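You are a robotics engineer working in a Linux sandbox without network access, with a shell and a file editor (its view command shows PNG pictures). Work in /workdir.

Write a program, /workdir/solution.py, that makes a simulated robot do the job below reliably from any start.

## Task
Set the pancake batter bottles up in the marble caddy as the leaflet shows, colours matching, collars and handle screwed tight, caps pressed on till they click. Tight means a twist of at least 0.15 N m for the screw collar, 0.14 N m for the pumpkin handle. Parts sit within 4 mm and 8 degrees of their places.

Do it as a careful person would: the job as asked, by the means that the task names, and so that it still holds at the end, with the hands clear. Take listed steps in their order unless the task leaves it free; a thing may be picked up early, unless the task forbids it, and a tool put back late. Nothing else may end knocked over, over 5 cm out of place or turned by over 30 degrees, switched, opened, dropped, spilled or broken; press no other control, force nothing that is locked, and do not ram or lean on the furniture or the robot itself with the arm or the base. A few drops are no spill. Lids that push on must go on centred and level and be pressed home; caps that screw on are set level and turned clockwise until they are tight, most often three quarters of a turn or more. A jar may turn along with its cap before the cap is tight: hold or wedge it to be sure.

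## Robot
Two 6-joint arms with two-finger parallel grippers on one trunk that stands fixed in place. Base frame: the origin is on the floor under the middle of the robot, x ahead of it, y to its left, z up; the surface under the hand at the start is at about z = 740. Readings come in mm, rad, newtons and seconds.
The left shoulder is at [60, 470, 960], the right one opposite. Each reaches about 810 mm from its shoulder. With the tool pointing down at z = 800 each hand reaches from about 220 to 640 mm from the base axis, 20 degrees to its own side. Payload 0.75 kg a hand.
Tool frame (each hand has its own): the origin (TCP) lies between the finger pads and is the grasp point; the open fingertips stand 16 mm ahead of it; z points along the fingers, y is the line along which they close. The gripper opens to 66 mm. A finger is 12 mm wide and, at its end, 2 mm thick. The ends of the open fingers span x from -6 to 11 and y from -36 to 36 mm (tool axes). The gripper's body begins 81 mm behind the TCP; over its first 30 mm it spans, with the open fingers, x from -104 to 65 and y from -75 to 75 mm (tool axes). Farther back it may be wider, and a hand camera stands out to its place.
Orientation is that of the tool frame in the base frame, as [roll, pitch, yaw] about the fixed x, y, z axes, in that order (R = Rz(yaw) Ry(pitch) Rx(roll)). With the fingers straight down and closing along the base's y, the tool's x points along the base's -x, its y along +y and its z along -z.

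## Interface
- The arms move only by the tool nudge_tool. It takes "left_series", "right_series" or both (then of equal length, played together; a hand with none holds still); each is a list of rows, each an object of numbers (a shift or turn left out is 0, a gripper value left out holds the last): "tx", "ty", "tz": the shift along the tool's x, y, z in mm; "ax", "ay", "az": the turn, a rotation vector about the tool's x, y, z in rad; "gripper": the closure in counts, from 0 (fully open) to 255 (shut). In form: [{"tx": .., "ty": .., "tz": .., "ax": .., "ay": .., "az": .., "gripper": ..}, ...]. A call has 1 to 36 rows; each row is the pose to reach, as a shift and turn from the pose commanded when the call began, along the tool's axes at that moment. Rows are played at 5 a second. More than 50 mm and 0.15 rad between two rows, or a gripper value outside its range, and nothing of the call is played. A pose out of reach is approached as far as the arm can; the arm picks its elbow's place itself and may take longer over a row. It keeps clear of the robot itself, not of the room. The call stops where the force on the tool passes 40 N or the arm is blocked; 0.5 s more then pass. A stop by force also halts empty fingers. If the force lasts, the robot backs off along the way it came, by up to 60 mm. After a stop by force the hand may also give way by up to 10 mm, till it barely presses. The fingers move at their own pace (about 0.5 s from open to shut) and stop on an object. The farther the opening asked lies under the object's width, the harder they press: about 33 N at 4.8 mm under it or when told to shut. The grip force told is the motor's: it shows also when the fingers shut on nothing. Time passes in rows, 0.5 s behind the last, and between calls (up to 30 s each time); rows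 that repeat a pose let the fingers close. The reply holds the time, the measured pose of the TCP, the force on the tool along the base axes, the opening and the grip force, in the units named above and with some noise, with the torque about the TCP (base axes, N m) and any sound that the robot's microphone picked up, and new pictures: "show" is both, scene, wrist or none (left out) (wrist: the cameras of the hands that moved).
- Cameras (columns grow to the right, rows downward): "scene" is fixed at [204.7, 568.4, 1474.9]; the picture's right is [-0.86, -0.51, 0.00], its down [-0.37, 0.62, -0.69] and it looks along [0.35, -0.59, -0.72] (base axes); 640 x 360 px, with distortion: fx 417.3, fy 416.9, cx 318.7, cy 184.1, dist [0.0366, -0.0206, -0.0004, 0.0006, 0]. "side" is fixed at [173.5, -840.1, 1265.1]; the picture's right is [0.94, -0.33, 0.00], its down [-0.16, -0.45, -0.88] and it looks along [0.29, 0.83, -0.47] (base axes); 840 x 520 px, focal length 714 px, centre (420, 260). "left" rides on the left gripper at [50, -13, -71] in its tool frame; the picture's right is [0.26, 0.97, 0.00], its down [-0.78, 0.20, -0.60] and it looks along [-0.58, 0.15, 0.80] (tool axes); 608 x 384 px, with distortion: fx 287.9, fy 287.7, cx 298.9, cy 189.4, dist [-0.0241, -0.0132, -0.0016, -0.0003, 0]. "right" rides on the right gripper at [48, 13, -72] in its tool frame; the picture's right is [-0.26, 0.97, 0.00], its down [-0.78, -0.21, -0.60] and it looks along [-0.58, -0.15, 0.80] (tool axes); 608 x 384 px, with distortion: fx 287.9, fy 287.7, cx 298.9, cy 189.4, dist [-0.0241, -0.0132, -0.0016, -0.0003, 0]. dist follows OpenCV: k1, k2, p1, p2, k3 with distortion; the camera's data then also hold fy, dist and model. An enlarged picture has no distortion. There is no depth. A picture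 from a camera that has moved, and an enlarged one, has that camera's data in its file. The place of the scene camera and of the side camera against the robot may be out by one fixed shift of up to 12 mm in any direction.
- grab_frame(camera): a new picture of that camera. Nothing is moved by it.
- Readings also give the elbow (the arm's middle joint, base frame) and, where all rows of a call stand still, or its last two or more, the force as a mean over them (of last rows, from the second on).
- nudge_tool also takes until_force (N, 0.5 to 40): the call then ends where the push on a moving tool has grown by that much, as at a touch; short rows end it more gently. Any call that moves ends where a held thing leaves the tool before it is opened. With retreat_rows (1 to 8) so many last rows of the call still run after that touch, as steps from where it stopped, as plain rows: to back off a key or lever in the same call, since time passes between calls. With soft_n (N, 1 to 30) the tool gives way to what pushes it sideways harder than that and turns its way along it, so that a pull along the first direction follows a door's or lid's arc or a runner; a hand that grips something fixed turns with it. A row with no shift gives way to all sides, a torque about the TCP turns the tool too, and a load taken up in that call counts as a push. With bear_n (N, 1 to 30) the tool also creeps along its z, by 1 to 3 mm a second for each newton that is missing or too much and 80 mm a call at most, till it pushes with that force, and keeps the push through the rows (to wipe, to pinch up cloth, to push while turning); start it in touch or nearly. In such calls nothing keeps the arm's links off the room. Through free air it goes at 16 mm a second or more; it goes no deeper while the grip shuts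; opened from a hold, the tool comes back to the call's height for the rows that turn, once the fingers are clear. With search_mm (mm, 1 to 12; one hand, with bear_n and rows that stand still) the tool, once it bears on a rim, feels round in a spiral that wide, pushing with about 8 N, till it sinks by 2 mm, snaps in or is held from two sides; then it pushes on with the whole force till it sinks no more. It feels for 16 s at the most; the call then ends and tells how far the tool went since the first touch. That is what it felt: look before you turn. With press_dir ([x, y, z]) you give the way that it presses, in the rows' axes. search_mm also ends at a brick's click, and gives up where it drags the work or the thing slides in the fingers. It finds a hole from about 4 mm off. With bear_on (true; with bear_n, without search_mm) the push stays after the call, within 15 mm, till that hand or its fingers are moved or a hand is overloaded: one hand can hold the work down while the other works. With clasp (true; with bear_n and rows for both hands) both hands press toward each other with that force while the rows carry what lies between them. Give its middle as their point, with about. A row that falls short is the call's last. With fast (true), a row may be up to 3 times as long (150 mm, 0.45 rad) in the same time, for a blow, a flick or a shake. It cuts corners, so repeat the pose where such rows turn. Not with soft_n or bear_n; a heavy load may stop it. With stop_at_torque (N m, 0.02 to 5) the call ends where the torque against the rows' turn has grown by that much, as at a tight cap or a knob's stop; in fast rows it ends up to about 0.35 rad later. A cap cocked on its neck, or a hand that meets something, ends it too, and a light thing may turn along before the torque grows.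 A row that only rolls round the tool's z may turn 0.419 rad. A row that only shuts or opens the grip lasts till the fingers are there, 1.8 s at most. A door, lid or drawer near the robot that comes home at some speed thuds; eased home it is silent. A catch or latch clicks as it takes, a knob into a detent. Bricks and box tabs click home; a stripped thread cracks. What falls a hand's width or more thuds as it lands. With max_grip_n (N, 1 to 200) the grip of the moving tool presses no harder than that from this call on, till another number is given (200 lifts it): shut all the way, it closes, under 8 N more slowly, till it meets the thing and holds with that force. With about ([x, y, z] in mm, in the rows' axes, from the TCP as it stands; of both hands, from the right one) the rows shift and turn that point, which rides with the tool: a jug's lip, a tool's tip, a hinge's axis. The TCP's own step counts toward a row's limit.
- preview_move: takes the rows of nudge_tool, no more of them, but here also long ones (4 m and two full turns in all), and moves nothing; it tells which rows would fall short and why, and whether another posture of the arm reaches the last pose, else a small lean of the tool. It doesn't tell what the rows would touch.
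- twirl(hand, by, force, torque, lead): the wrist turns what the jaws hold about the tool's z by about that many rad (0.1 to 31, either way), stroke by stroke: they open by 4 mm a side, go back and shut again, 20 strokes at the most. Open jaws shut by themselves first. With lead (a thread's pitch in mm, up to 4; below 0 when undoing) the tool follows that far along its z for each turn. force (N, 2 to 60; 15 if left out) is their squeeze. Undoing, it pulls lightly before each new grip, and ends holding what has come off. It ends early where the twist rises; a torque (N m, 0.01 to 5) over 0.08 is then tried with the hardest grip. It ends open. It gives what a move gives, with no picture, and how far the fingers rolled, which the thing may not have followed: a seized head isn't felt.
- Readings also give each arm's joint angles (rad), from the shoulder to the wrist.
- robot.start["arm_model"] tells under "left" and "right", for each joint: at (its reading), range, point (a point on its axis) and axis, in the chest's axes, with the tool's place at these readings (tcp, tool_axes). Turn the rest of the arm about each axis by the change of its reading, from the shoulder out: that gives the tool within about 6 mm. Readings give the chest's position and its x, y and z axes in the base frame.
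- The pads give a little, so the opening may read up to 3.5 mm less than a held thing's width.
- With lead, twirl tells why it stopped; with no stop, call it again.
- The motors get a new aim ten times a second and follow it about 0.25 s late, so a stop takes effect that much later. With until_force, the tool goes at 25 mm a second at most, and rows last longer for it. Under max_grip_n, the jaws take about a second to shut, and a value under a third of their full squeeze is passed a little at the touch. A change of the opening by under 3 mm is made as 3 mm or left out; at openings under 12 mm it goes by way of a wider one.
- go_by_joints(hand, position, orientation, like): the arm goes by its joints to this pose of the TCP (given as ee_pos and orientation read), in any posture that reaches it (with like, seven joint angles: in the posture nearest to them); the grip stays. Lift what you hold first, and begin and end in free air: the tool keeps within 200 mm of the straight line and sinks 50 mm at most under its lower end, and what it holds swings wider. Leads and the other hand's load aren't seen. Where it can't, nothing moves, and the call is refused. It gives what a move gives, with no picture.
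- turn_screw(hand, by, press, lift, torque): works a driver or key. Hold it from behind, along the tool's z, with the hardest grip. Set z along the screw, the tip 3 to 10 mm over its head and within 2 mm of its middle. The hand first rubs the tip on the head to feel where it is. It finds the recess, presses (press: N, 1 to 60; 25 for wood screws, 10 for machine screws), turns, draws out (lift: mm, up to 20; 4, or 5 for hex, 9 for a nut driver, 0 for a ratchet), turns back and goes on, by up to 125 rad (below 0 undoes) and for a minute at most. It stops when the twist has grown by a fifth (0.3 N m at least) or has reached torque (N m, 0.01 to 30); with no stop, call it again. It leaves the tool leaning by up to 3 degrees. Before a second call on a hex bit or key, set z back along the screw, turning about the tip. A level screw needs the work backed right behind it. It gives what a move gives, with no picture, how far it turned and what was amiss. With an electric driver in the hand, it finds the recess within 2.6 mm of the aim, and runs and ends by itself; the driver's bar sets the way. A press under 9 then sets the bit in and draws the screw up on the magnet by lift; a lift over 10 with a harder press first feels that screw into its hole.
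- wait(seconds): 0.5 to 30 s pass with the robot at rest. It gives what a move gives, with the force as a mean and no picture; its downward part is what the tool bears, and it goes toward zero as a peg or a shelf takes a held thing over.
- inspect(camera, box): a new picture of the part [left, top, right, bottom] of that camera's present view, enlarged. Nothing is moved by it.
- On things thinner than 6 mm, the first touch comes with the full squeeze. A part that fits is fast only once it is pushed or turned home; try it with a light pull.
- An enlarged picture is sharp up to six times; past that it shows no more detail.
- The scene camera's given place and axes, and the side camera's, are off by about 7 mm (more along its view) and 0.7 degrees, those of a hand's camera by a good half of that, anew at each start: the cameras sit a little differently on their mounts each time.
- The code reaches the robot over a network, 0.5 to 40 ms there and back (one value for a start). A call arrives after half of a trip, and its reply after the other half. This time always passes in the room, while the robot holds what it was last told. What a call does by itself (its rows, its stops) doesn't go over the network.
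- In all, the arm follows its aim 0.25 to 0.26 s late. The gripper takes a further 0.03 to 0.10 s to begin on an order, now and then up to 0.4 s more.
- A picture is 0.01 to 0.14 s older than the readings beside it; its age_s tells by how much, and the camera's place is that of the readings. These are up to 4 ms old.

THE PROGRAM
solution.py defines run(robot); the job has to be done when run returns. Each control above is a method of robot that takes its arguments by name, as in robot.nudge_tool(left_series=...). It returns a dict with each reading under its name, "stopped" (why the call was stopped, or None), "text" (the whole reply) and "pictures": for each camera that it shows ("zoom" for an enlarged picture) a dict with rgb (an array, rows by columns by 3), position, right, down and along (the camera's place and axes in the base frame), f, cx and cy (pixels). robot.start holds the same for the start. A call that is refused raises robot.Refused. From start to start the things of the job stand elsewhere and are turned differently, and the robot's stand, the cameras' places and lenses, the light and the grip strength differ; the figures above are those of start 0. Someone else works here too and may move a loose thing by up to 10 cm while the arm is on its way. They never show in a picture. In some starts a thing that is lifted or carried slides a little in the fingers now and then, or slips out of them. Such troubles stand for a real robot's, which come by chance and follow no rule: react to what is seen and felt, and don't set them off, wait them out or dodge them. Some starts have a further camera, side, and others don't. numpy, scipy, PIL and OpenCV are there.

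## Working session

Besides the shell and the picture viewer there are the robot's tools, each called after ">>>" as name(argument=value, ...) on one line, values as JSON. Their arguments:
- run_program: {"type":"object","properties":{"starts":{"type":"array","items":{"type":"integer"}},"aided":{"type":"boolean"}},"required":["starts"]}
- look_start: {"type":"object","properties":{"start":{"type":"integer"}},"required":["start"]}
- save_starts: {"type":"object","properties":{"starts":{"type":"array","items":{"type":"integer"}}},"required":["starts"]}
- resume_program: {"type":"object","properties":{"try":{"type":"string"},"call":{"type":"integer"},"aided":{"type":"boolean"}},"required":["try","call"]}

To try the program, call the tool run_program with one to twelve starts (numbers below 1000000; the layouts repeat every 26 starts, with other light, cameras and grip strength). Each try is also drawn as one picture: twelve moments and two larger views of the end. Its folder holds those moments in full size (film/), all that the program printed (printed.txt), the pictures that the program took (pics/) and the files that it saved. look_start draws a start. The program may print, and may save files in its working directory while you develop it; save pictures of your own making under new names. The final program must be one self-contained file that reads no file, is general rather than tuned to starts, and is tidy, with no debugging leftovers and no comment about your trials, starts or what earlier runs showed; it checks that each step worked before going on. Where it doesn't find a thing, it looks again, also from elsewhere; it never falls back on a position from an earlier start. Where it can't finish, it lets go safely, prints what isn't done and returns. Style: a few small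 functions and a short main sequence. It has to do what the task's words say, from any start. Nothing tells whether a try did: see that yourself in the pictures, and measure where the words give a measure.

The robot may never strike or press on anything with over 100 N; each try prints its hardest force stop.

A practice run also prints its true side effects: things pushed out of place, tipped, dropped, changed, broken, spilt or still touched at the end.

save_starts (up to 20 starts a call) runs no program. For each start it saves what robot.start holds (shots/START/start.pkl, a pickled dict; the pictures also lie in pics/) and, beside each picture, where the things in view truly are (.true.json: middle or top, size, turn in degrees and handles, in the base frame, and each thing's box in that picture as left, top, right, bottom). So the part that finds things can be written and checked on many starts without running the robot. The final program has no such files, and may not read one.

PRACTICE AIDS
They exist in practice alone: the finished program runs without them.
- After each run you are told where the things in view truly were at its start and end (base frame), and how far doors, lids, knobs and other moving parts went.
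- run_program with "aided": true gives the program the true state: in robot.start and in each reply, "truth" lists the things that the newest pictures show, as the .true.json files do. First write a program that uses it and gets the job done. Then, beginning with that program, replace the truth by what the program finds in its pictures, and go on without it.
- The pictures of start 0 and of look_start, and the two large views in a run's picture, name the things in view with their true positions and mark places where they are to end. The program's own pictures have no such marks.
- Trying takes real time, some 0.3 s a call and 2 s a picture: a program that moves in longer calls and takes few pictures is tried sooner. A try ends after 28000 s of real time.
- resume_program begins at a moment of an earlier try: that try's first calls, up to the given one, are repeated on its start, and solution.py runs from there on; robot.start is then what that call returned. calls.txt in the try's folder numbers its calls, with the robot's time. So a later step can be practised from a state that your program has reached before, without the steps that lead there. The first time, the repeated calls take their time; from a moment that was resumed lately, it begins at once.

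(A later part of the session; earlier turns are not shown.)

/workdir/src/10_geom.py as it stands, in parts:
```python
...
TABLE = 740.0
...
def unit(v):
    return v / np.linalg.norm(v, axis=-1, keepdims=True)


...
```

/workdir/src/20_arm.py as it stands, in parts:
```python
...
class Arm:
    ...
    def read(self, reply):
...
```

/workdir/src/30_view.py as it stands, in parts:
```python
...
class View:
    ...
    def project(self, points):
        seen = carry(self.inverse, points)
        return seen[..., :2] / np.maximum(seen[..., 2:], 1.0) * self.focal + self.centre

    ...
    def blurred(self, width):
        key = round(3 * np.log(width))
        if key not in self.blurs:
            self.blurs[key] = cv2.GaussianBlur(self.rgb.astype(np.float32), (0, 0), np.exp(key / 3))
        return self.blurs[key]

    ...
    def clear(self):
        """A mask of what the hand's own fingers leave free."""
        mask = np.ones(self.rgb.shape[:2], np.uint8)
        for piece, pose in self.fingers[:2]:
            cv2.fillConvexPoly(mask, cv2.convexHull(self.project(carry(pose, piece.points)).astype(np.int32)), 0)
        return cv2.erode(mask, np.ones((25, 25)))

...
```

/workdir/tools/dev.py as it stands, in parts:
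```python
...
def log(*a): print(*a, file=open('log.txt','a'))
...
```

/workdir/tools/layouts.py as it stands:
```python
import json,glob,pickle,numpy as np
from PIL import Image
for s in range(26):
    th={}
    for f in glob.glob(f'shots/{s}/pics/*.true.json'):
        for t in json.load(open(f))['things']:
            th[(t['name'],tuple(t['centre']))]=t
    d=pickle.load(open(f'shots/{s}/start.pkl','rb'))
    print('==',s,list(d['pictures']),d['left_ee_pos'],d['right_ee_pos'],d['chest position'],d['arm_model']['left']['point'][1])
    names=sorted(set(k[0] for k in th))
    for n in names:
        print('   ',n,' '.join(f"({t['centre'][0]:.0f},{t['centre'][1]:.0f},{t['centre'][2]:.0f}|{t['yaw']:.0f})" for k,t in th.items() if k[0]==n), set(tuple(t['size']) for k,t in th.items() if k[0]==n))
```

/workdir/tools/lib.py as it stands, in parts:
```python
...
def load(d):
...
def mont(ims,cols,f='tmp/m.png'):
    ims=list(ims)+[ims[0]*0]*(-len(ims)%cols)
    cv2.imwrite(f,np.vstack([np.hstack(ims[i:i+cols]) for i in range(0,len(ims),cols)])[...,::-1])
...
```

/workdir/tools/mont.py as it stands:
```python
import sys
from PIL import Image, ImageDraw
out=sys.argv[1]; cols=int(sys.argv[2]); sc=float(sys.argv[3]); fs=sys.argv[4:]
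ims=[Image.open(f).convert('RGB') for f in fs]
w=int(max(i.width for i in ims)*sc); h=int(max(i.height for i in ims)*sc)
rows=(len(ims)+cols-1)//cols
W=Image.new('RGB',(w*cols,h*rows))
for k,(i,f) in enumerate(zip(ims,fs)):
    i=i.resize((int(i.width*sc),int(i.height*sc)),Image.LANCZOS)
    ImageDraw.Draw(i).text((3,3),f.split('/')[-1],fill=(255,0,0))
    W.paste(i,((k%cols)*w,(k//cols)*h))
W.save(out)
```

```bash
cd /workdir && cat runs/017_start7/log.txt; python tools/layouts.py | cut -c1-260
```

```text
resuming /workdir/runs/016_start7/cap_over.key 0.0032874288553841335
['stopped', 'text', 'time_s', 'left_ee_pos', 'left_orientation', 'left_force', 'left_ft_torque', 'left_grip_width', 'left_finger_force', 'left_joint angles', 'left_elbow', 'right_ee_pos', 'right_orientation', 'right_force', 'right_ft_torque', 'right_grip_width', 'right_finger_force', 'right_joint angles', 'right_elbow', 'chest position', 'chest axes', '3.26 times; it has an f, cx and cy of its own', 'truth', 'pictures', 'arm_model']
[ 0.79  0.79  0.75  0.01  1.16 -0.01] [ 4.   15.14  8.    3.    3.    5.  ]
joint 3 others [ 1.2   2.18  9.85 13.19 10.24  2.63]
2:0.7 3:0.7 4:3.2 6:3.2 8:4.4 9:7.5 10:7.5 9:7.5 8:7.5 6:7.7 4:7.7 3:7.7 2:7.4 0:7.4 -2:7.5 -3:-5.5 -4:-5.5 -6:-4.4 -8:-4.4 -9:-3.8 -10:-3.8 -9:-3.8 -8:-3.7 -6:-3.7 -4:-3.7 -3:-3.7 -2:-3.6 0:-0.1 2:-0.1 3:-0.1 4:-0.1 6:3.2 8:3.2 9:4.4 10:5.7 0:1.1
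joint 4 others [ 1.05  1.8   9.2   3.36 15.37  2.1 ]
1:0.0 2:0.2 3:0.7 4:0.9 5:-1.2 6:10.1 7:7.9 6:8.4 5:8.5 4:8.7 3:8.7 2:0.2 1:0.0 0:2.4 -1:2.6 -2:2.8 -3:3.0 -4:3.4 -5:1.4 -6:1.5 -7:1.6 -6:-3.2 -5:-4.3 -4:-4.5 -3:-4.9 -2:-5.1 -1:-5.3 0:-5.3 1:6.2 2:7.1 3:7.3 4:7.5 5:7.5 6:5.6 7:5.8 0:8.9
joint 5 others [ 0.97  2.14 11.43  5.77 15.82 14.72]
2:0.0 4:-0.2 6:-0.3 8:-0.1 10:-0.1 12:5.3 14:5.3 12:5.5 10:5.5 8:5.0 6:5.4 4:5.2 2:5.2 0:5.2 -2:2.6 -4:2.6 -6:-0.8 -8:-3.7 -10:-3.1 -12:-3.0 -14:-7.5 -12:-7.5 -10:-7.5 -8:-6.9 -6:-6.9 -4:-7.2 -2:-7.5 0:-7.6 2:-4.7 4:-2.7 6:0.8 8:0.7 10:0.7 12:2.1 14:7.1 0:2.8
joint 1 others [ 0.82 25.52 17.74  7.12 20.76  4.84]
3:0.0 6:-1.1 9:-0.4 12:1.5 15:1.8 18:3.5 21:13.4 24:17.2 21:18.7 18:18.3 15:18.7 12:18.1 9:18.3 6:17.9 3:17.9 0:17.6 -3:16.5 -6:12.4 -9:4.5 -12:4.1 -15:-4.7 -18:-4.8 -21:-5.8 -24:-5.8 -21:-4.9 -18:-6.5 -15:-6.5 -12:-6.4 -9:-5.9 -6:-6.5 -3:-6.2 0:-6.5 3:-6.8 6:-3.4 9:-3.8 12:-1.8 15:0.3 18:7.9 21:11.0 24:11.4 0:11.2
joint 2 others [ 1.38  7.88 30.12  7.25 24.12  3.84]
2:2.0 4:-1.5 6:0.1 8:-1.0 10:5.6 12:3.2 14:4.0 16:4.3 14:3.4 12:2.1 10:-0.1 8:-5.6 6:-4.6 4:-3.3 2:-3.4 0:-6.6 -2:-10.2 -4:-21.2 -6:-20.3 -8:-15.6 -10:-17.4 -12:-18.1 -14:-20.0 -16:-21.2 -14:-20.5 -12:-20.4 -10:-20.8 -8:-17.5 -6:-3.8 -4:-3.9 -2:-3.6 0:0.8 2:-3.1 4:-2.6 6:0.2 8:9.0 10:8.1 12:2.2 14:3.8 16:8.2 0:-9.3
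joint 0 others [ 9.08  3.3  15.59  6.99 13.37  6.41]
1:-0.0 2:0.1 4:-0.3 5:-0.1 6:1.3 7:1.5 8:4.0 7:4.2 6:4.2 5:4.2 4:4.2 2:4.1 1:3.9 0:3.7 -1:3.7 -2:3.4 -4:0.8 -5:-0.3 -6:-1.5 -7:-3.6 -8:-4.8 -7:-4.9 -6:-4.9 -5:-4.9 -4:-4.6 -2:-4.7 -1:-4.7 0:-4.1 1:-3.0 2:-1.1 4:-0.8 5:-0.6 6:0.8 7:1.0 8:3.5 0:3.3
== 0 ['scene', 'right', 'left', 'side'] [277.3, 81.9, 1055.9] [412.4, -214.2, 981.5] [0.1, -0.1, 960.0] [60.0, 470.0, 0.0]
    batter bottle (351,92,795|-144) (703,204,795|6) (346,-27,795|-175) {(44.0, 44.0, 110.0)}
    leaflet (785,-51,873|-91) {(420.0, 193.0, 265.0)}
    marble caddy (540,-10,765|-90) {(200.0, 200.0, 50.0)}
    nozzle cap (582,-151,751|147) (647,-150,751|147) (504,-214,751|-144) {(16.0, 16.0, 21.0)}
    piping nozzle (606,-236,759|133) (459,-154,759|-93) (456,-207,759|137) {(26.0, 26.0, 38.0)}
    pumpkin handle (395,235,755|-87) {(42.0, 42.0, 175.0)}
    screw collar (483,-388,750|-132) (590,-317,750|-23) (692,-317,750|48) {(38.0, 38.0, 20.0)}
== 1 ['scene', 'right', 'left', 'side'] [260.1, 129.5, 1074.3] [335.6, -108.2, 1010.0] [0.1, -0.0, 959.9] [60.0, 470.0, 0.0]
    batter bottle (361,332,795|172) (510,255,795|100) (375,62,795|-166) {(44.0, 44.0, 110.0)}
    marble caddy (540,90,765|-90) {(200.0, 200.0, 50.0)}
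    nozzle cap (586,-295,751|-88) (600,-143,751|-58) (348,-54,751|-12) {(16.0, 16.0, 21.0)}
    piping nozzle (421,276,759|102) (258,-83,759|39) (545,-46,759|-79) {(26.0, 26.0, 38.0)}
    pumpkin handle (735,413,755|43) {(42.0, 42.0, 175.0)}
    screw collar (490,-210,750|153) (470,-98,750|39) (693,-198,750|154) {(38.0, 38.0, 20.0)}
== 2 ['scene', 'right', 'left', 'side'] [384.9, 160.4, 960.8] [368.8, -194.7, 1001.2] [-0.0, -0.0, 960.0] [60.0, 470.0, 0.0]
    batter bottle (483,230,795|-19) (645,88,795|6) (511,81,795|-99) {(44.0, 44.0, 110.0)}
    handle rest (650,240,760|-90) {(64.0, 64.0, 40.0)}
    marble caddy (540,-60,765|-90) {(200.0, 200.0, 50.0)}
    nozzle cap (657,-285,751|145) (406,-68,751|-8) (469,-195,751|-101) {(16.0, 16.0, 21.0)}
    piping nozzle (348,-40,759|173) (264,-213,759|-124) (587,-299,759|122) {(26.0, 26.0, 38.0)}
    pumpkin handle (567,241,755|165) {(42.0, 42.0, 175.0)}
    screw collar (627,-408,750|7) (318,-327,750|143) (385,-186,750|-96) {(38.0, 38.0, 20.0)}
    sugar pumpkin (430,390,769|-90) {(32.0, 32.0, 45.0)}
== 3 ['scene', 'right', 'left', 'side'] [392.7, 210.3, 995.0] [332.8, -116.6, 982.2] [0.0, 0.1, 960.1] [60.0, 470.0, 0.0]
    batter bottle (666,242,795|-35) (525,330,795|-14) (468,433,795|-165) {(44.0, 44.0, 110.0)}
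    handle rest (700,390,760|-90) {(64.0, 64.0, 40.0)}
    marble caddy (590,90,765|-90) {(200.0, 200.0, 50.0)}
    nozzle cap (562,-46,751|-166) (446,-200,751|16) (508,-174,751|151) {(16.0, 16.0, 21.0)}
    piping nozzle (477,-63,759|64) (399,49,759|138) (436,-14,759|-6) {(26.0, 26.0, 38.0)}
    pumpkin handle (625,358,755|-154) {(42.0, 42.0, 175.0)}
    screw collar (682,-174,750|-87) (621,-287,750|141) (540,-261,750|88) {(38.0, 38.0, 20.0)}
    sugar pumpkin (480,540,769|-90) {(32.0, 32.0, 45.0)}
== 4 ['scene', 'right', 'left', 'side'] [269.1, 107.4, 1062.3] [371.8, -189.1, 1019.2] [-0.1, -0.1, 960.0] [60.0, 470.0, 0.0]
    batter bottle (760,318,795|119) (554,164,795|49) (337,64,795|-43) {(44.0, 44.0, 110.0)}
    marble caddy (540,-10,765|-90) {(200.0, 200.0, 50.0)}
    nozzle cap (566,-167,751|52) (433,-163,751|-136) (584,-250,751|4) {(16.0, 16.0, 21.0)}
    piping nozzle (467,-241,759|90) (490,-150,759|-167) (701,-345,759|154) {(26.0, 26.0, 38.0)}
    pumpkin handle (338,226,755|4) {(42.0, 42.0, 175.0)}
    screw collar (546,-307,750|160) (326,-230,750|-25) (322,-10,750|-156) {(38.0, 38.0, 20.0)}
== 5 ['scene', 'right', 'left', 'side'] [392.6, 250.2, 1052.5] [322.3, -144.2, 1030.7] [0.1, 0.0, 960.1] [60.0, 470.0, 0.0]
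    batter bottle (472,301,795|138) (758,290,795|9) (566,297,795|-97) {(44.0, 44.0, 110.0)}
    handle rest (650,390,760|-90) {(64.0, 64.0, 40.0)}
    marble caddy (540,90,765|-90) {(200.0, 200.0, 50.0)}
    nozzle cap (503,-36,751|162) (586,-83,751|-153) (480,-76,751|-170) {(16.0, 16.0, 21.0)}
    piping nozzle (524,-129,759|-73) (460,-179,759|-40) (303,13,759|-142) {(26.0, 26.0, 38.0)}
    pumpkin handle (745,428,755|-7) {(42.0, 42.0, 175.0)}
    screw collar (586,-237,750|38) (363,-115,750|143) (380,136,750|-13) {(38.0, 38.0, 20.0)}
    sugar pumpkin (430,540,769|-90) {(32.0, 32.0, 45.0)}
== 6 ['scene', 'right', 'left', 'side'] [325.4, 138.4, 998.9] [259.2, -129.8, 1090.9] [-0.0, 0.0, 959.9] [60.0, 470.0, 0.0]
    batter bottle (514,201,795|-56) (422,141,795|-61) (396,257,795|33) {(44.0, 44.0, 110.0)}
    handle rest (650,290,760|-90) {(64.0, 64.0, 40.0)}
    marble caddy (540,-10,765|-90) {(200.0, 200.0, 50.0)}
    nozzle cap (724,-327,751|-62) (608,-220,751|-10) (288,-201,751|69) {(16.0, 16.0, 21.0)}
    piping nozzle (589,-159,759|-3) (353,-48,759|76) (541,-243,759|-31) {(26.0, 26.0, 38.0)}
    pumpkin handle (538,367,766|36) {(42.0, 42.0, 175.0)}
    screw collar (415,-231,750|-72) (445,-161,750|148) (473,-301,750|113) {(38.0, 38.0, 20.0)}
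    sugar pumpkin (404,435,769|-86) {(32.0, 32.0, 45.0)}
== 7 ['scene', 'right', 'left', 'side'] [372.5, 187.9, 981.4] [272.3, -95.2, 1056.4] [0.1, 0.0, 960.0] [60.0, 470.0, 0.0]
    batter bottle (446,340,795|124) (569,241,795|162) (639,262,795|-90) {(44.0, 44.0, 110.0)}
    handle rest (650,340,760|-90) {(64.0, 64.0, 40.0)}
    marble caddy (540,40,765|-90) {(200.0, 200.0, 50.0)}
    nozzle cap (560,-176,751|-46) (396,-20,751|-91) (562,-300,751|128) {(16.0, 16.0, 21.0)}
    piping nozzle (647,-312,759|172) (408,-210,759|-136) (648,-169,759|77) {(26.0, 26.0, 38.0)}
    pumpkin handle (385,160,755|2) {(42.0, 42.0, 175.0)}
    screw collar (475,-321,750|16) (302,-161,750|-178) (504,-119,750|87) {(38.0, 38.0, 20.0)}
    sugar pumpkin (430,490,769|-90) {(32.0, 32.0, 45.0)}
== 8 ['scene', 'right', 'left', 'side'] [326.4, 137.0, 1002.5] [383.2, -163.7, 981.8] [-0.1, -0.1, 960.3] [60.0, 470.0, 0.0]
    batter bottle (374,293,795|-137) (352,30,795|139) (546,186,795|42) {(44.0, 44.0, 110.0)}
    leaflet (791,-46,873|-88) {(420.0, 193.0, 265.0)}
    marble caddy (540,-10,765|-90) {(200.0, 200.0, 50.0)}
    nozzle cap (358,-60,751|-87) (699,-323,751|118) (643,-340,751|-150) {(16.0, 16.0, 21.0)}
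    piping nozzle (627,-150,759|8) (351,-343,759|23) (433,-307,759|84) {(26.0, 26.0, 38.0)}
    pumpkin handle (731,304,755|-9) {(42.0, 42.0, 175.0)}
    screw collar (516,-149,750|78) (546,-219,750|49) (279,-158,750|132) {(38.0, 38.0, 20.0)}
    sugar pumpkin (430,440,769|-90) {(32.0, 32.0, 45.0)}
== 9 ['scene', 'right', 'left', 'side'] [345.5, 236.6, 1082.1] [340.4, -89.4, 1036.6] [-0.0, -0.1, 960.1] [60.0, 470.0, 0.0]
    batter bottle (375,276,795|98) (480,358,795|24) (389,136,795|-176) {(44.0, 44.0, 110.0)}
    marble caddy (540,90,765|-90) {(200.0, 200.0, 50.0)}
    nozzle cap (386,-171,751|36) (542,-222,751|-140) (362,-129,751|-160) {(16.0, 16.0, 21.0)}
    piping nozzle (615,-185,759|-25) (433,-89,759|-31) (484,-93,759|-6) {(26.0, 26.0, 38.0)}
    pumpkin handle (575,327,755|169) {(42.0, 42.0, 175.0)}
    screw collar (291,-29,750|-64) (318,134,750|102) (565,-107,750|-136) {(38.0, 38.0, 20.0)}
    sugar pumpkin (430,540,769|-90) {(32.0, 32.0, 45.0)}
== 10 ['scene', 'right', 'left', 'side'] [336.8, 108.3, 1039.1] [348.2, -231.1, 1036.0] [0.1, 0.1, 960.0] [60.0, 470.0, 0.0]
    batter bottle (378,-37,795|106) (641,161,795|123) (515,166,795|-89) {(44.0, 44.0, 110.0)}
    marble caddy (540,-10,765|-90) {(200.0, 200.0, 50.0)}
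    nozzle cap (648,-385,751|-36) (405,-225,751|-105) (453,-138,751|35) {(16.0, 16.0, 21.0)}
    piping nozzle (531,-159,759|104) (615,-172,759|-177) (310,-174,759|-121) {(26.0, 26.0, 38.0)}
    pumpkin handle (568,358,755|-78) {(42.0, 42.0, 175.0)}
    screw collar (636,-278,750|-63) (321,28,750|101) (453,-338,750|-171) {(38.0, 38.0, 20.0)}
    sugar pumpkin (430,440,769|-90) {(32.0, 32.0, 45.0)}
== 11 ['scene', 'right', 'left', 'side'] [285.0, 49.0, 1037.8] [378.0, -303.2, 1062.5] [-0.0, 0.0, 960.0] [60.0, 470.0, 0.0]
    batter bottle (614,90,795|-114) (576,305,795|-102) (537,238,795|-178) {(44.0, 44.0, 110.0)}
    marble caddy (590,-60,765|-90) {(200.0, 200.0, 50.0)}
    nozzle cap (404,-228,751|-26) (539,-265,751|39) (671,-264,751|-34) {(16.0, 16.0, 21.0)}
    piping nozzle (388,-25,759|124) (352,-296,759|50) (675,-380,759|-137) {(26.0, 26.0, 38.0)}
    pumpkin handle (641,154,755|-95) {(42.0, 42.0, 175.0)}
    screw collar (577,-208,750|-13) (621,-285,750|13) (382,-121,750|-40) {(38.0, 38.0, 20.0)}
== 12 ['scene', 'right', 'left', 'side'] [344.4, 74.3, 958.8] [350.0, -228.0, 1016.4] [-0.1, 0.0, 959.9] [60.0, 470.0, 0.0]
    batter bottle (344,112,795|96) (516,366,795|-62) (405,252,795|-132) {(44.0, 44.0, 110.0)}
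    handle rest (650,340,760|-90) {(64.0, 64.0, 40.0)}
    leaflet (762,34,873|-89) {(420.0, 193.0, 265.0)}
    marble caddy (540,40,765|-90) {(200.0, 200.0, 50.0)}
    nozzle cap (621,-118,751|95) (367,-251,751|107) (400,-90,751|53) {(16.0, 16.0, 21.0)}
    piping nozzle (625,-210,759|-69) (600,-265,759|23) (534,-221,759|7) {(26.0, 26.0, 38.0)}
    pumpkin handle (558,199,755|-127) {(42.0, 42.0, 175.0)}
    screw collar (616,-354,750|35) (424,-151,750|-92) (447,-267,750|-171) {(38.0, 38.0, 20.0)}
== 13 ['scene', 'right', 'left', 'side'] [409.2, 211.7, 993.0] [325.3, -715.8, 993.3] [0.0, -0.0, 959.9] [60.0, 470.0, 0.0]
    batter bottle (360,158,795|126) (508,414,795|-38) (404,365,795|-32) {(44.0, 44.0, 110.0)}
    handle rest (650,390,760|-90) {(64.0, 64.0, 40.0)}
    marble caddy (540,90,765|-90) {(200.0, 200.0, 50.0)}
    nozzle cap (525,-281,751|-14) (461,-197,751|-93) (657,-54,751|-8) {(16.0, 16.0, 21.0)}
    piping nozzle (607,-123,759|-44) (644,-235,759|-151) (626,-286,759|124) {(26.0, 26.0, 38.0)}
    pumpkin handle (615,289,755|-63) {(42.0, 42.0, 175.0)}
    screw collar (338,-85,750|10) (438,-113,750|71) (704,-205,750|-121) {(38.0, 38.0, 20.0)}
    sugar pumpkin (430,540,769|-90) {(32.0, 32.0, 45.0)}
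== 14 ['scene', 'right', 'left', 'side'] [272.3, 98.6, 1056.0] [263.6, -119.3, 1090.3] [0.0, -0.1, 959.9] [60.0, 470.0, 0.0]
    batter bottle (445,136,795|-135) (541,196,795|78) (497,300,795|-46) {(44.0, 44.0, 110.0)}
    marble caddy (540,-60,765|-90) {(200.0, 200.0, 50.0)}
    nozzle cap (458,-457,751|154) (393,-134,751|63) (517,-292,751|-33) {(16.0, 16.0, 21.0)}
    piping nozzle (436,213,759|-68) (659,-299,759|135) (314,-144,759|-44) {(26.0, 26.0, 38.0)}
    pumpkin handle (757,266,755|-131) {(42.0, 42.0, 175.0)}
    screw collar (572,-271,750|136) (347,-15,750|62) (457,-240,750|93) {(38.0, 38.0, 20.0)}
    sugar pumpkin (430,390,769|-90) {(32.0, 32.0, 45.0)}
== 15 ['scene', 'right', 'left', 'side'] [336.7, 106.0, 992.1] [388.3, -240.5, 1011.4] [-0.0, 0.0, 960.0] [60.0, 470.0, 0.0]
    batter bottle (726,286,795|52) (484,109,795|2) (376,-100,795|79) {(44.0, 44.0, 110.0)}
    handle rest (650,190,760|-90) {(64.0, 64.0, 40.0)}
    marble caddy (540,-110,765|-90) {(200.0, 200.0, 50.0)}
    nozzle cap (359,-484,751|104) (405,-173,751|-29) (432,-450,751|87) {(16.0, 16.0, 21.0)}
    piping nozzle (345,-335,759|73) (474,-267,759|169) (496,-375,759|105) {(26.0, 26.0, 38.0)}
    pumpkin handle (427,192,755|-98) {(42.0, 42.0, 175.0)}
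    screw collar (327,-234,750|117) (417,-322,750|-83) (716,-348,750|83) {(38.0, 38.0, 20.0)}
    sugar pumpkin (430,340,769|-90) {(32.0, 32.0, 45.0)}
== 16 ['scene', 'right', 'left', 'side'] [334.5, 114.0, 1017.2] [362.0, -208.4, 1033.0] [-0.1, -0.0, 959.9] [60.0, 470.0, 0.0]
    batter bottle (389,12,795|166) (512,417,795|84) (795,380,795|-18) {(44.0, 44.0, 110.0)}
    marble caddy (540,90,765|-90) {(200.0, 200.0, 50.0)}
    nozzle cap (623,-200,751|36) (673,-171,751|-167) (645,-51,751|-10) {(16.0, 16.0, 21.0)}
    piping nozzle (499,-91,759|80) (277,-127,759|-27) (412,-131,759|98) {(26.0, 26.0, 38.0)}
    pumpkin handle (492,262,755|-16) {(42.0, 42.0, 175.0)}
    screw collar (556,-251,750|-23) (285,-7,750|41) (371,223,750|17) {(38.0, 38.0, 20.0)}
== 17 ['scene', 'right', 'left', 'side'] [326.3, 137.0, 1054.5] [263.6, -118.7, 1075.9] [-0.1, 0.1, 959.9] [60.0, 470.0, 0.0]
    batter bottle (610,367,795|-101) (356,116,795|-147) (574,255,795|35) {(44.0, 44.0, 110.0)}
    marble caddy (540,-10,765|-90) {(200.0, 200.0, 50.0)}
    nozzle cap (436,-151,751|-26) (607,-204,751|4) (527,-190,751|124) {(16.0, 16.0, 21.0)}
    piping nozzle (469,-250,759|174) (347,-91,759|-99) (376,-225,759|106) {(26.0, 26.0, 38.0)}
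    pumpkin handle (423,273,755|-79) {(42.0, 42.0, 175.0)}
    screw collar (726,-336,750|-43) (563,-283,750|72) (423,-400,750|135) {(38.0, 38.0, 20.0)}
    sugar pumpkin (430,440,769|-90) {(32.0, 32.0, 45.0)}
== 18 ['scene', 'right', 'left', 'side'] [331.6, 121.3, 1030.1] [360.0, -211.6, 1048.5] [-0.0, -0.0, 960.0] [60.0, 470.0, 0.0]
    batter bottle (487,147,795|165) (785,235,795|30) (740,341,795|-159) {(44.0, 44.0, 110.0)}
    marble caddy (540,-10,765|-90) {(200.0, 200.0, 50.0)}
    nozzle cap (442,-195,751|-151) (518,-170,751|118) (628,-154,751|90) {(16.0, 16.0, 21.0)}
    piping nozzle (647,-342,759|-95) (385,-58,759|117) (573,-173,759|152) {(26.0, 26.0, 38.0)}
    pumpkin handle (418,278,766|-47) {(42.0, 42.0, 175.0)}
    roof biscuit (432,443,792|-97) {(136.0, 7.0, 93.0)}
    screw collar (452,-272,750|36) (277,-48,750|-16) (522,-300,750|80) {(38.0, 38.0, 20.0)}
    sugar pumpkin (312,367,769|-97) {(32.0, 32.0, 45.0)}
== 19 ['scene', 'right', 'left', 'side'] [335.6, 109.8, 1010.1] [319.8, -150.3, 1047.0] [-0.2, 0.0, 960.0] [60.0, 470.0, 0.0]
    batter bottle (336,34,795|163) (433,147,795|-51) (618,158,795|-118) {(44.0, 44.0, 110.0)}
    handle rest (650,290,760|-90) {(64.0, 64.0, 40.0)}
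    marble caddy (540,-10,765|-90) {(200.0, 200.0, 50.0)}
    nozzle cap (549,-387,751|-23) (611,-186,751|173) (370,-189,751|59) {(16.0, 16.0, 21.0)}
    piping nozzle (458,-142,759|-96) (608,-225,759|170) (530,-183,759|7) {(26.0, 26.0, 38.0)}
    pumpkin handle (397,294,755|-89) {(42.0, 42.0, 175.0)}
    screw collar (374,-100,750|31) (623,-344,750|-64) (442,-323,750|149) {(38.0, 38.0, 20.0)}
    sugar pumpkin (430,440,769|-90) {(32.0, 32.0, 45.0)}
== 20 ['scene', 'right', 'left', 'side'] [268.1, 110.5, 1065.8] [367.8, -197.5, 1019.1] [0.1, -0.0, 960.0] [60.0, 470.0, 0.0]
    batter bottle (432,194,795|-77) (464,297,795|-120) (530,149,795|53) {(44.0, 44.0, 110.0)}
    marble caddy (540,-10,765|-90) {(200.0, 200.0, 50.0)}
    nozzle cap (527,-304,751|1) (488,-220,751|-40) (331,-248,751|-74) {(16.0, 16.0, 21.0)}
    piping nozzle (382,58,759|-3) (414,-338,759|33) (472,-385,759|-144) {(26.0, 26.0, 38.0)}
    pumpkin handle (685,225,755|129) {(42.0, 42.0, 175.0)}
    screw collar (329,-117,750|18) (631,-314,750|176) (593,-233,750|38) {(38.0, 38.0, 20.0)}
== 21 ['scene', 'right', 'left', 'side'] [361.8, 208.3, 987.7] [336.7, -105.0, 1045.3] [-0.0, 0.3, 960.2] [60.0, 470.0, 0.0]
    batter bottle (394,174,795|-20) (509,284,795|11) (630,257,795|-97) {(44.0, 44.0, 110.0)}
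    handle rest (650,340,760|-90) {(64.0, 64.0, 40.0)}
    marble caddy (540,40,765|-90) {(200.0, 200.0, 50.0)}
    nozzle cap (545,-197,751|-68) (603,-181,751|-61) (641,-141,751|-8) {(16.0, 16.0, 21.0)}
    piping nozzle (447,-117,759|33) (359,-24,759|18) (512,-148,759|-33) {(26.0, 26.0, 38.0)}
    pumpkin handle (344,346,755|114) {(42.0, 42.0, 175.0)}
    screw collar (489,-296,750|106) (383,-153,750|16) (425,-345,750|21) {(38.0, 38.0, 20.0)}
    sugar pumpkin (430,490,769|-90) {(32.0, 32.0, 45.0)}
== 22 ['scene', 'right', 'left', 'side'] [382.7, 267.8, 1071.5] [349.6, -37.1, 1004.2] [-0.1, -0.0, 960.0] [60.0, 470.0, 0.0]
    batter bottle (419,310,795|-102) (478,241,795|-75) (599,307,795|79) {(44.0, 44.0, 110.0)}
    handle rest (650,390,760|-90) {(64.0, 64.0, 40.0)}
    marble caddy (540,90,765|-90) {(200.0, 200.0, 50.0)}
    nozzle cap (649,-189,751|26) (419,-110,751|11) (538,-253,751|-117) {(16.0, 16.0, 21.0)}
    piping nozzle (417,-244,759|-163) (562,-119,759|60) (487,-245,759|163) {(26.0, 26.0, 38.0)}
    pumpkin handle (741,331,755|-47) {(42.0, 42.0, 175.0)}
    screw collar (399,206,750|92) (385,110,750|60) (362,-67,750|-90) {(38.0, 38.0, 20.0)}
    sugar pumpkin (430,540,769|-90) {(32.0, 32.0, 45.0)}
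== 23 ['scene', 'right', 'left', 'side'] [332.7, 120.8, 1020.1] [364.1, -204.2, 1033.4] [0.0, 0.2, 959.9] [60.0, 470.0, 0.0]
    batter bottle (397,197,795|-123) (499,312,795|-1) (472,175,795|-8) {(44.0, 44.0, 110.0)}
    handle rest (650,290,760|-90) {(64.0, 64.0, 40.0)}
    marble caddy (540,-10,765|-90) {(200.0, 200.0, 50.0)}
    nozzle cap (689,-368,751|-176) (748,-327,751|68) (369,-220,751|-177) {(16.0, 16.0, 21.0)}
    piping nozzle (598,-274,759|-32) (427,-327,759|-53) (417,-243,759|51) {(26.0, 26.0, 38.0)}
    pumpkin handle (592,155,755|-163) {(42.0, 42.0, 175.0)}
    screw collar (539,-189,750|-13) (525,-353,750|-17) (653,-183,750|-159) {(38.0, 38.0, 20.0)}
    sugar pumpkin (430,440,769|-90) {(32.0, 32.0, 45.0)}
== 24 ['scene', 'right', 'left', 'side'] [319.5, 153.2, 1048.3] [412.3, -221.8, 987.6] [0.2, 0.1, 959.9] [60.0, 470.0, 0.0]
    batter bottle (393,93,795|86) (474,319,795|-39) (503,419,795|19) {(44.0, 44.0, 110.0)}
    marble caddy (540,90,765|-90) {(200.0, 200.0, 50.0)}
    nozzle cap (429,-145,751|38) (515,-299,751|47) (284,18,751|18) {(16.0, 16.0, 21.0)}
    piping nozzle (647,-68,759|-106) (395,-272,759|-95) (449,-74,759|91) {(26.0, 26.0, 38.0)}
    pumpkin handle (787,344,755|-153) {(42.0, 42.0, 175.0)}
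    screw collar (340,-4,750|123) (588,-167,750|171) (446,-202,750|174) {(38.0, 38.0, 20.0)}
== 25 ['scene', 'right', 'left', 'side'] [339.9, 97.5, 1032.5] [321.5, -147.7, 1049.4] [0.1, 0.1, 960.0] [60.0, 470.0, 0.0]
    batter bottle (464,155,795|-16) (572,224,795|13) (387,325,795|-26) {(44.0, 44.0, 110.0)}
    marble caddy (540,-10,765|-90) {(200.0, 200.0, 50.0)}
    nozzle cap (639,-138,751|-39) (558,-184,751|18) (554,-246,751|-108) {(16.0, 16.0, 21.0)}
    piping nozzle (416,-268,759|-15) (634,-243,759|-79) (473,-200,759|-10) {(26.0, 26.0, 38.0)}
    pumpkin handle (310,134,755|77) {(42.0, 42.0, 175.0)}
    screw collar (387,36,750|-39) (464,-424,750|9) (351,-92,750|104) {(38.0, 38.0, 20.0)}
    sugar pumpkin (430,440,769|-90) {(32.0, 32.0, 45.0)}
```

```bash
cd /workdir && python - <<'E'
import re,numpy as np
T=open('runs/017_start7/texts.txt').read()
g=lambda k:np.array([eval(m) for m in re.findall(k+r': (\[.*?\])',T)])
P,O,Q,F=g('right_ee_pos'),g('right_orientation'),g('right_joint angles'),g('right_force')
print(len(P))
np.set_printoptions(precision=3,suppress=True,linewidth=200)
for i in range(2+72,2+72+22): print(i,P[i],O[i],Q[i],F[i])
print('left',g('left_ee_pos')[74:96:3])
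E
```

```text
228
74 [510.2 -15.7 956.8] [-3.14   0.433 -2.34 ] [ 0.789  0.796  0.     0.74   0.003  1.173 -0.014] [-2.4 -3.2 -0.9]
75 [509.9 -14.8 956.7] [ 3.138  0.437 -2.342] [ 0.789  0.796  0.     0.738  0.009  1.171 -0.014] [-0.5  0.5  0.5]
76 [510.  -14.8 956.7] [ 3.138  0.437 -2.342] [ 0.789  0.796  0.     0.738  0.009  1.171 -0.014] [-0.3 -0.1 -0.1]
77 [510.2 -14.4 956.2] [ 3.138  0.438 -2.342] [ 0.789  0.796  0.     0.742  0.009  1.166 -0.014] [0.3 2.  1.7]
78 [510.2 -14.4 956.1] [ 3.138  0.438 -2.342] [ 0.789  0.796  0.     0.742  0.009  1.166 -0.014] [1.8 2.  0.3]
79 [509.6 -15.3 955.4] [ 3.136  0.431 -2.348] [ 0.789  0.796  0.     0.742  0.009  1.173 -0.009] [-2.6 -2.5 -1.2]
80 [509.6 -15.3 955.6] [ 3.136  0.431 -2.348] [ 0.789  0.796  0.     0.742  0.009  1.173 -0.009] [-2.5 -2.9 -2.1]
81 [509.7 -15.2 955.6] [ 3.136  0.431 -2.348] [ 0.789  0.796  0.     0.742  0.007  1.173 -0.009] [-1.7 -2.7 -0.8]
82 [509.7 -15.2 955.7] [ 3.136  0.431 -2.348] [ 0.789  0.796  0.     0.74   0.007  1.173 -0.009] [-2.1 -2.5 -1. ]
83 [510.5 -14.4 956.4] [ 3.137  0.44  -2.347] [ 0.789  0.796  0.     0.74   0.007  1.166 -0.009] [1.5 1.7 0.4]
84 [510.2 -14.8 954. ] [ 3.138  0.436 -2.347] [ 0.789  0.796  0.     0.749  0.007  1.161 -0.009] [ 2.1  2.  -0.3]
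85 [510.3 -14.9 954. ] [ 3.138  0.436 -2.347] [ 0.789  0.796  0.     0.749  0.007  1.161 -0.009] [0.3 1.1 0.2]
86 [510.3 -14.9 954. ] [ 3.138  0.436 -2.347] [ 0.789  0.796  0.     0.749  0.007  1.161 -0.009] [ 0.6  1.2 -0.5]
87 [510.3 -14.9 954.1] [ 3.138  0.436 -2.347] [ 0.789  0.796  0.     0.749  0.007  1.161 -0.009] [0.2 0.5 0.3]
88 [509.7 -15.8 953.5] [ 3.14   0.431 -2.344] [ 0.789  0.796  0.     0.749  0.007  1.168 -0.012] [-2.7 -1.9 -1.2]
89 [509.7 -15.8 953.7] [ 3.14   0.431 -2.344] [ 0.789  0.796  0.     0.749  0.007  1.168 -0.012] [-1.4 -1.9 -0.8]
90 [509.9 -15.6 953.9] [-3.141  0.433 -2.34 ] [ 0.789  0.796  0.     0.747  0.007  1.166 -0.016] [ 0.3  1.2 -0.1]
91 [510.1 -15.4 954. ] [ 3.141  0.433 -2.338] [ 0.789  0.796  0.     0.747  0.007  1.164 -0.017] [-0.8 -1.5 -0.6]
92 [509.8 -15.1 954.1] [ 3.141  0.435 -2.338] [ 0.789  0.796  0.     0.747  0.007  1.164 -0.017] [-1.5 -0.8 -1.3]
93 [509.8 -15.1 954.2] [ 3.141  0.435 -2.338] [ 0.789  0.796  0.     0.747  0.007  1.164 -0.017] [-0.1 -0.4 -1.1]
94 [510.1 -14.8 954.4] [-3.14   0.436 -2.333] [ 0.789  0.796  0.     0.747  0.007  1.162 -0.021] [ 0.2  1.6 -0.1]
95 [510.1 -14.8 954.4] [-3.14   0.436 -2.333] [ 0.789  0.796  0.     0.747  0.007  1.162 -0.021] [1.1 0.7 0.6]
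left [[506.1  92.6 967.2]
 [506.1  92.6 967.1]
 [506.1  92.5 967.1]
 [506.1  92.5 967. ]
 [506.1  92.5 967. ]
 [506.1  92.5 966.9]
 [506.1  92.5 966.9]
 [506.1  92.5 966.9]]
```

```bash
cd /workdir
cat tools/lib.py; python tools/mont.py tmp/m.png 6 0.4 $(for s in 0 1 2 3 4 5 6 8 9 10 11 12 13 14 15 16 17 18 19 20 21 22 23 24; do echo shots/$s/pics/000_scene.png; done)
```

```text
import pickle,sys,glob,time,os
exec(''.join(open(f).read() for f in sorted(glob.glob('/workdir/src/[1-9]*.py'))))
np.set_printoptions(precision=2, suppress=True, linewidth=170)
class R: pass
def load(d):
    start,log,z=pickle.load(open(d+'/log.pkl','rb')); r=R(); r.start=start
    arms=[Arm(r,'left'),Arm(r,'right')]; views=[]
    for rep in [start]+log:
        for a in arms: a.read(rep)
        views+=[View(a,rep['pictures'][a.name],arms) for a in arms]
    zs=[View(a,p,arms) for a,p in zip(arms,z)]
    if os.path.exists(d+'/cal.pkl'):
        for a,(zz,m) in zip(arms,pickle.load(open(d+'/cal.pkl','rb'))): a.zero,a.mount=zz,m
        for v in views+zs: v.place()
    truth={}
    for rep in [start]+log:
        for t in rep['truth']: truth[(t['name'],tuple(t['centre']))]=t
    return arms,views,zs,list(truth.values())

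def draw(view,things,others=(),off=(0,0),gamma=0.8,up=1):
    im=cv2.resize((255*(view.rgb/255.)**gamma).astype(np.uint8),None,fx=up,fy=up,interpolation=cv2.INTER_CUBIC)
    for t in things:
        p,n,_=outline(t,view,[o for o in (*things,*others) if o is not t])
        for u in (view.project(p)+np.array(off)*view.focal+.5)*up-.5: cv2.circle(im,tuple((u*16).astype(int)),10,(255,0,0),-1,cv2.LINE_AA,4)
    return im
def mont(ims,cols,f='tmp/m.png'):
    ims=list(ims)+[ims[0]*0]*(-len(ims)%cols)
    cv2.imwrite(f,np.vstack([np.hstack(ims[i:i+cols]) for i in range(0,len(ims),cols)])[...,::-1])
KIND={'batter bottle':'bottle','piping nozzle':'nozzle','screw collar':'collar','nozzle cap':'cap','pumpkin handle':'handle','marble caddy':'caddy','handle rest':'rest'}
def from_truth(truth,views):
    c=[t for t in truth if t['name']=='marble caddy'][0]
    T=Thing('caddy',pose=shift(*c['centre'][:2],740)); P0=T.pose
    g=np.array([(x,y,z,0,0,0) for x in range(-15,16,3) for y in range(-15,16,3) for z in range(-6,7,3)],float)
    T.pose=T.pose@as_pose(g[agreement(T,views,steps=g,blur=1.5).argmax()]); refine([T],views,[[10,10,10,.05,.05,.05]])
    W=T.pose@np.linalg.inv(P0); T.truth=c; things=[T]
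    g=np.array([(x,y,z,0,0,0) for x in range(-4,5,2) for y in range(-4,5,2) for z in range(-2,3,2)],float)
    for t in truth:
        k=KIND.get(t['name'])
        if k in(None,'caddy'): continue
        P=W@shift(*t['centre'][:2],740)@turn(2,t['yaw']*DEG)
        if k=='handle': P=W@shift(*t['centre'])@turn(2,(t['yaw']-90)*DEG)@turn(1,t['tilt']*DEG)@shift(z=-87.5)
        best=max((Thing(k,c,P) for c in (COLOURS if k in('bottle','collar','cap') else [None])),key=lambda o:agreement(o,views,steps=g,blur=1).max())
        best.pose=P@as_pose(g[agreement(best,views,steps=g,blur=1).argmax()]); best.truth=t; things.append(best)
    return things
import json
def layout(s):
    T={}
    fs=sorted(glob.glob(f'/workdir/shots/{s}/pics/*.true.json'),key=lambda f:-sum(t['name'] in KIND for t in json.load(open(f))['things']))
    for f in fs:
        for t in json.load(open(f))['things']: T[(t['name'],tuple(t['centre']))]=t
    things=[]; cols={k:['orange','green','purple'] for k in('bottle','collar','cap')}; blocks=[]
    c=[t for t in T.values() if t['name']=='marble caddy'][0]['centre']
    for t in T.values():
        k=KIND.get(t['name'])
        if k in(None,'rest'): continue
        P=shift(*t['centre'][:2],740)@turn(2,0 if k=='caddy' else t['yaw']*DEG)
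        if k=='handle': P=shift(*t['centre'])@turn(2,(t['yaw']-90)*DEG)@turn(1,t['tilt']*DEG)@shift(z=-87.5)
        things.append(Thing(k,cols[k].pop(0) if k in cols else None,P))
    things.append(Thing('rest',None,shift(c[0]+110,c[1]+300,740)))
    L=[t for t in T.values() if t['name']=='leaflet' and abs(t['centre'][1]-c[1])<200]
    P=shift(*L[0]['centre'][:2])@turn(2,(L[0]['yaw']+90)*DEG) if L else shift(c[0]+245,c[1]+20)
    for y in np.linspace(-200,200,21):
        for h in np.linspace(20,265,10): blocks.append((*carry(P,np.array([[-96+h*.57,y,0]]))[0,:2],14,740+h))
    for x in np.arange(-110,130,27):
        for y in np.arange(470,620,27): blocks.append((c[0]+x,c[1]+y,15,845 if x>-70 else 785))
    r=R(); r.start=pickle.load(open(f'/workdir/shots/{s}/start.pkl','rb'))
    return [Arm(r,'left'),Arm(r,'right')],things,np.array(blocks)
```

View /workdir/tmp/m.png

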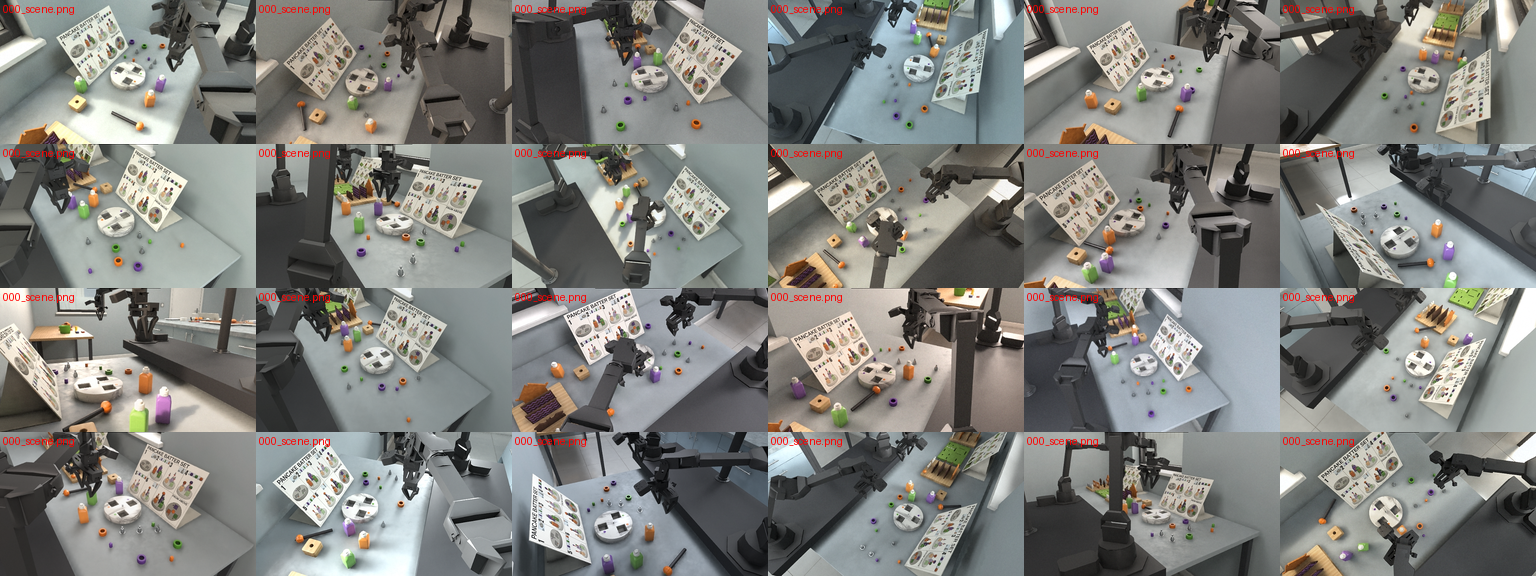

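```bash
cd /workdir && cat > tmp/d1.py <<'E'
exec(open('/workdir/tools/lib.py').read())
HUES={'purple':(0.5,0.85),'green':(-0.45,-0.9),'orange':(0.6,-0.8)}
def marks(view):
    im=np.log(view.blurred(1.0)+8); clear=(view.clear>0)
    chroma=im[...,[0,2]]-im[...,1:2]; chroma-=np.median(chroma[clear][::7],0)
    size=np.linalg.norm(chroma,axis=2)+1e-6
    cols=[(chroma@unit(np.array(h))>np.maximum(0.9*size,0.3)) for h in HUES.values()]
    grey=im.mean(2); k=np.ones((5,5)); busy=cv2.dilate(grey,k)-cv2.erode(grey,k)
    busy=cv2.GaussianBlur(np.minimum(busy/0.25,1),(0,0),2)
    return np.dstack([*cols,busy,clear*1.0]).astype(np.float32)*clear[...,None]
X,Y=np.meshgrid(np.arange(180,880,4.),np.arange(-620,620,4.),indexing='ij')
def votes(views,M,z):
    P=np.dstack([X,Y,X*0+TABLE+z]); tot=0
    for v,m in zip(views,M):
        px=v.project(P).astype(np.float32); w=(200/np.linalg.norm(P-v.eye,axis=2))**1
        tot=tot+np.dstack([cv2.remap(m[...,i],px,None,cv2.INTER_LINEAR) for i in range(5)])*w[...,None]
    return tot[...,:4]/(tot[...,4:]+0.3),tot[...,4]
ims=[]
for s in map(int,sys.argv[1:]):
    arms,views,zs,truth=load(f'runs/010_start{s}'); t=time.time(); M=[marks(v) for v in views]; row=[]
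    a,n=votes(views,M,10); b,_=votes(views,M,22); c,_=votes(views,M,55); print(time.time()-t)
    row=[a[...,[2,1,0]],np.dstack([np.minimum(a,b)[...,3]]*3),c[...,[2,1,0]],np.dstack([n/12]*3)]
    ims+=[(255*np.clip(r,0,1)).astype(np.uint8)[::-1,::-1].copy() for r in row]
ims=[cv2.resize(i,None,fx=1.5,fy=1.5) for i in ims]
mont(ims,4)
E
python tmp/d1.py 0 1 2 5
```

```text
1.0356357097625732
0.9656715393066406
0.8449094295501709
0.9180059432983398
```

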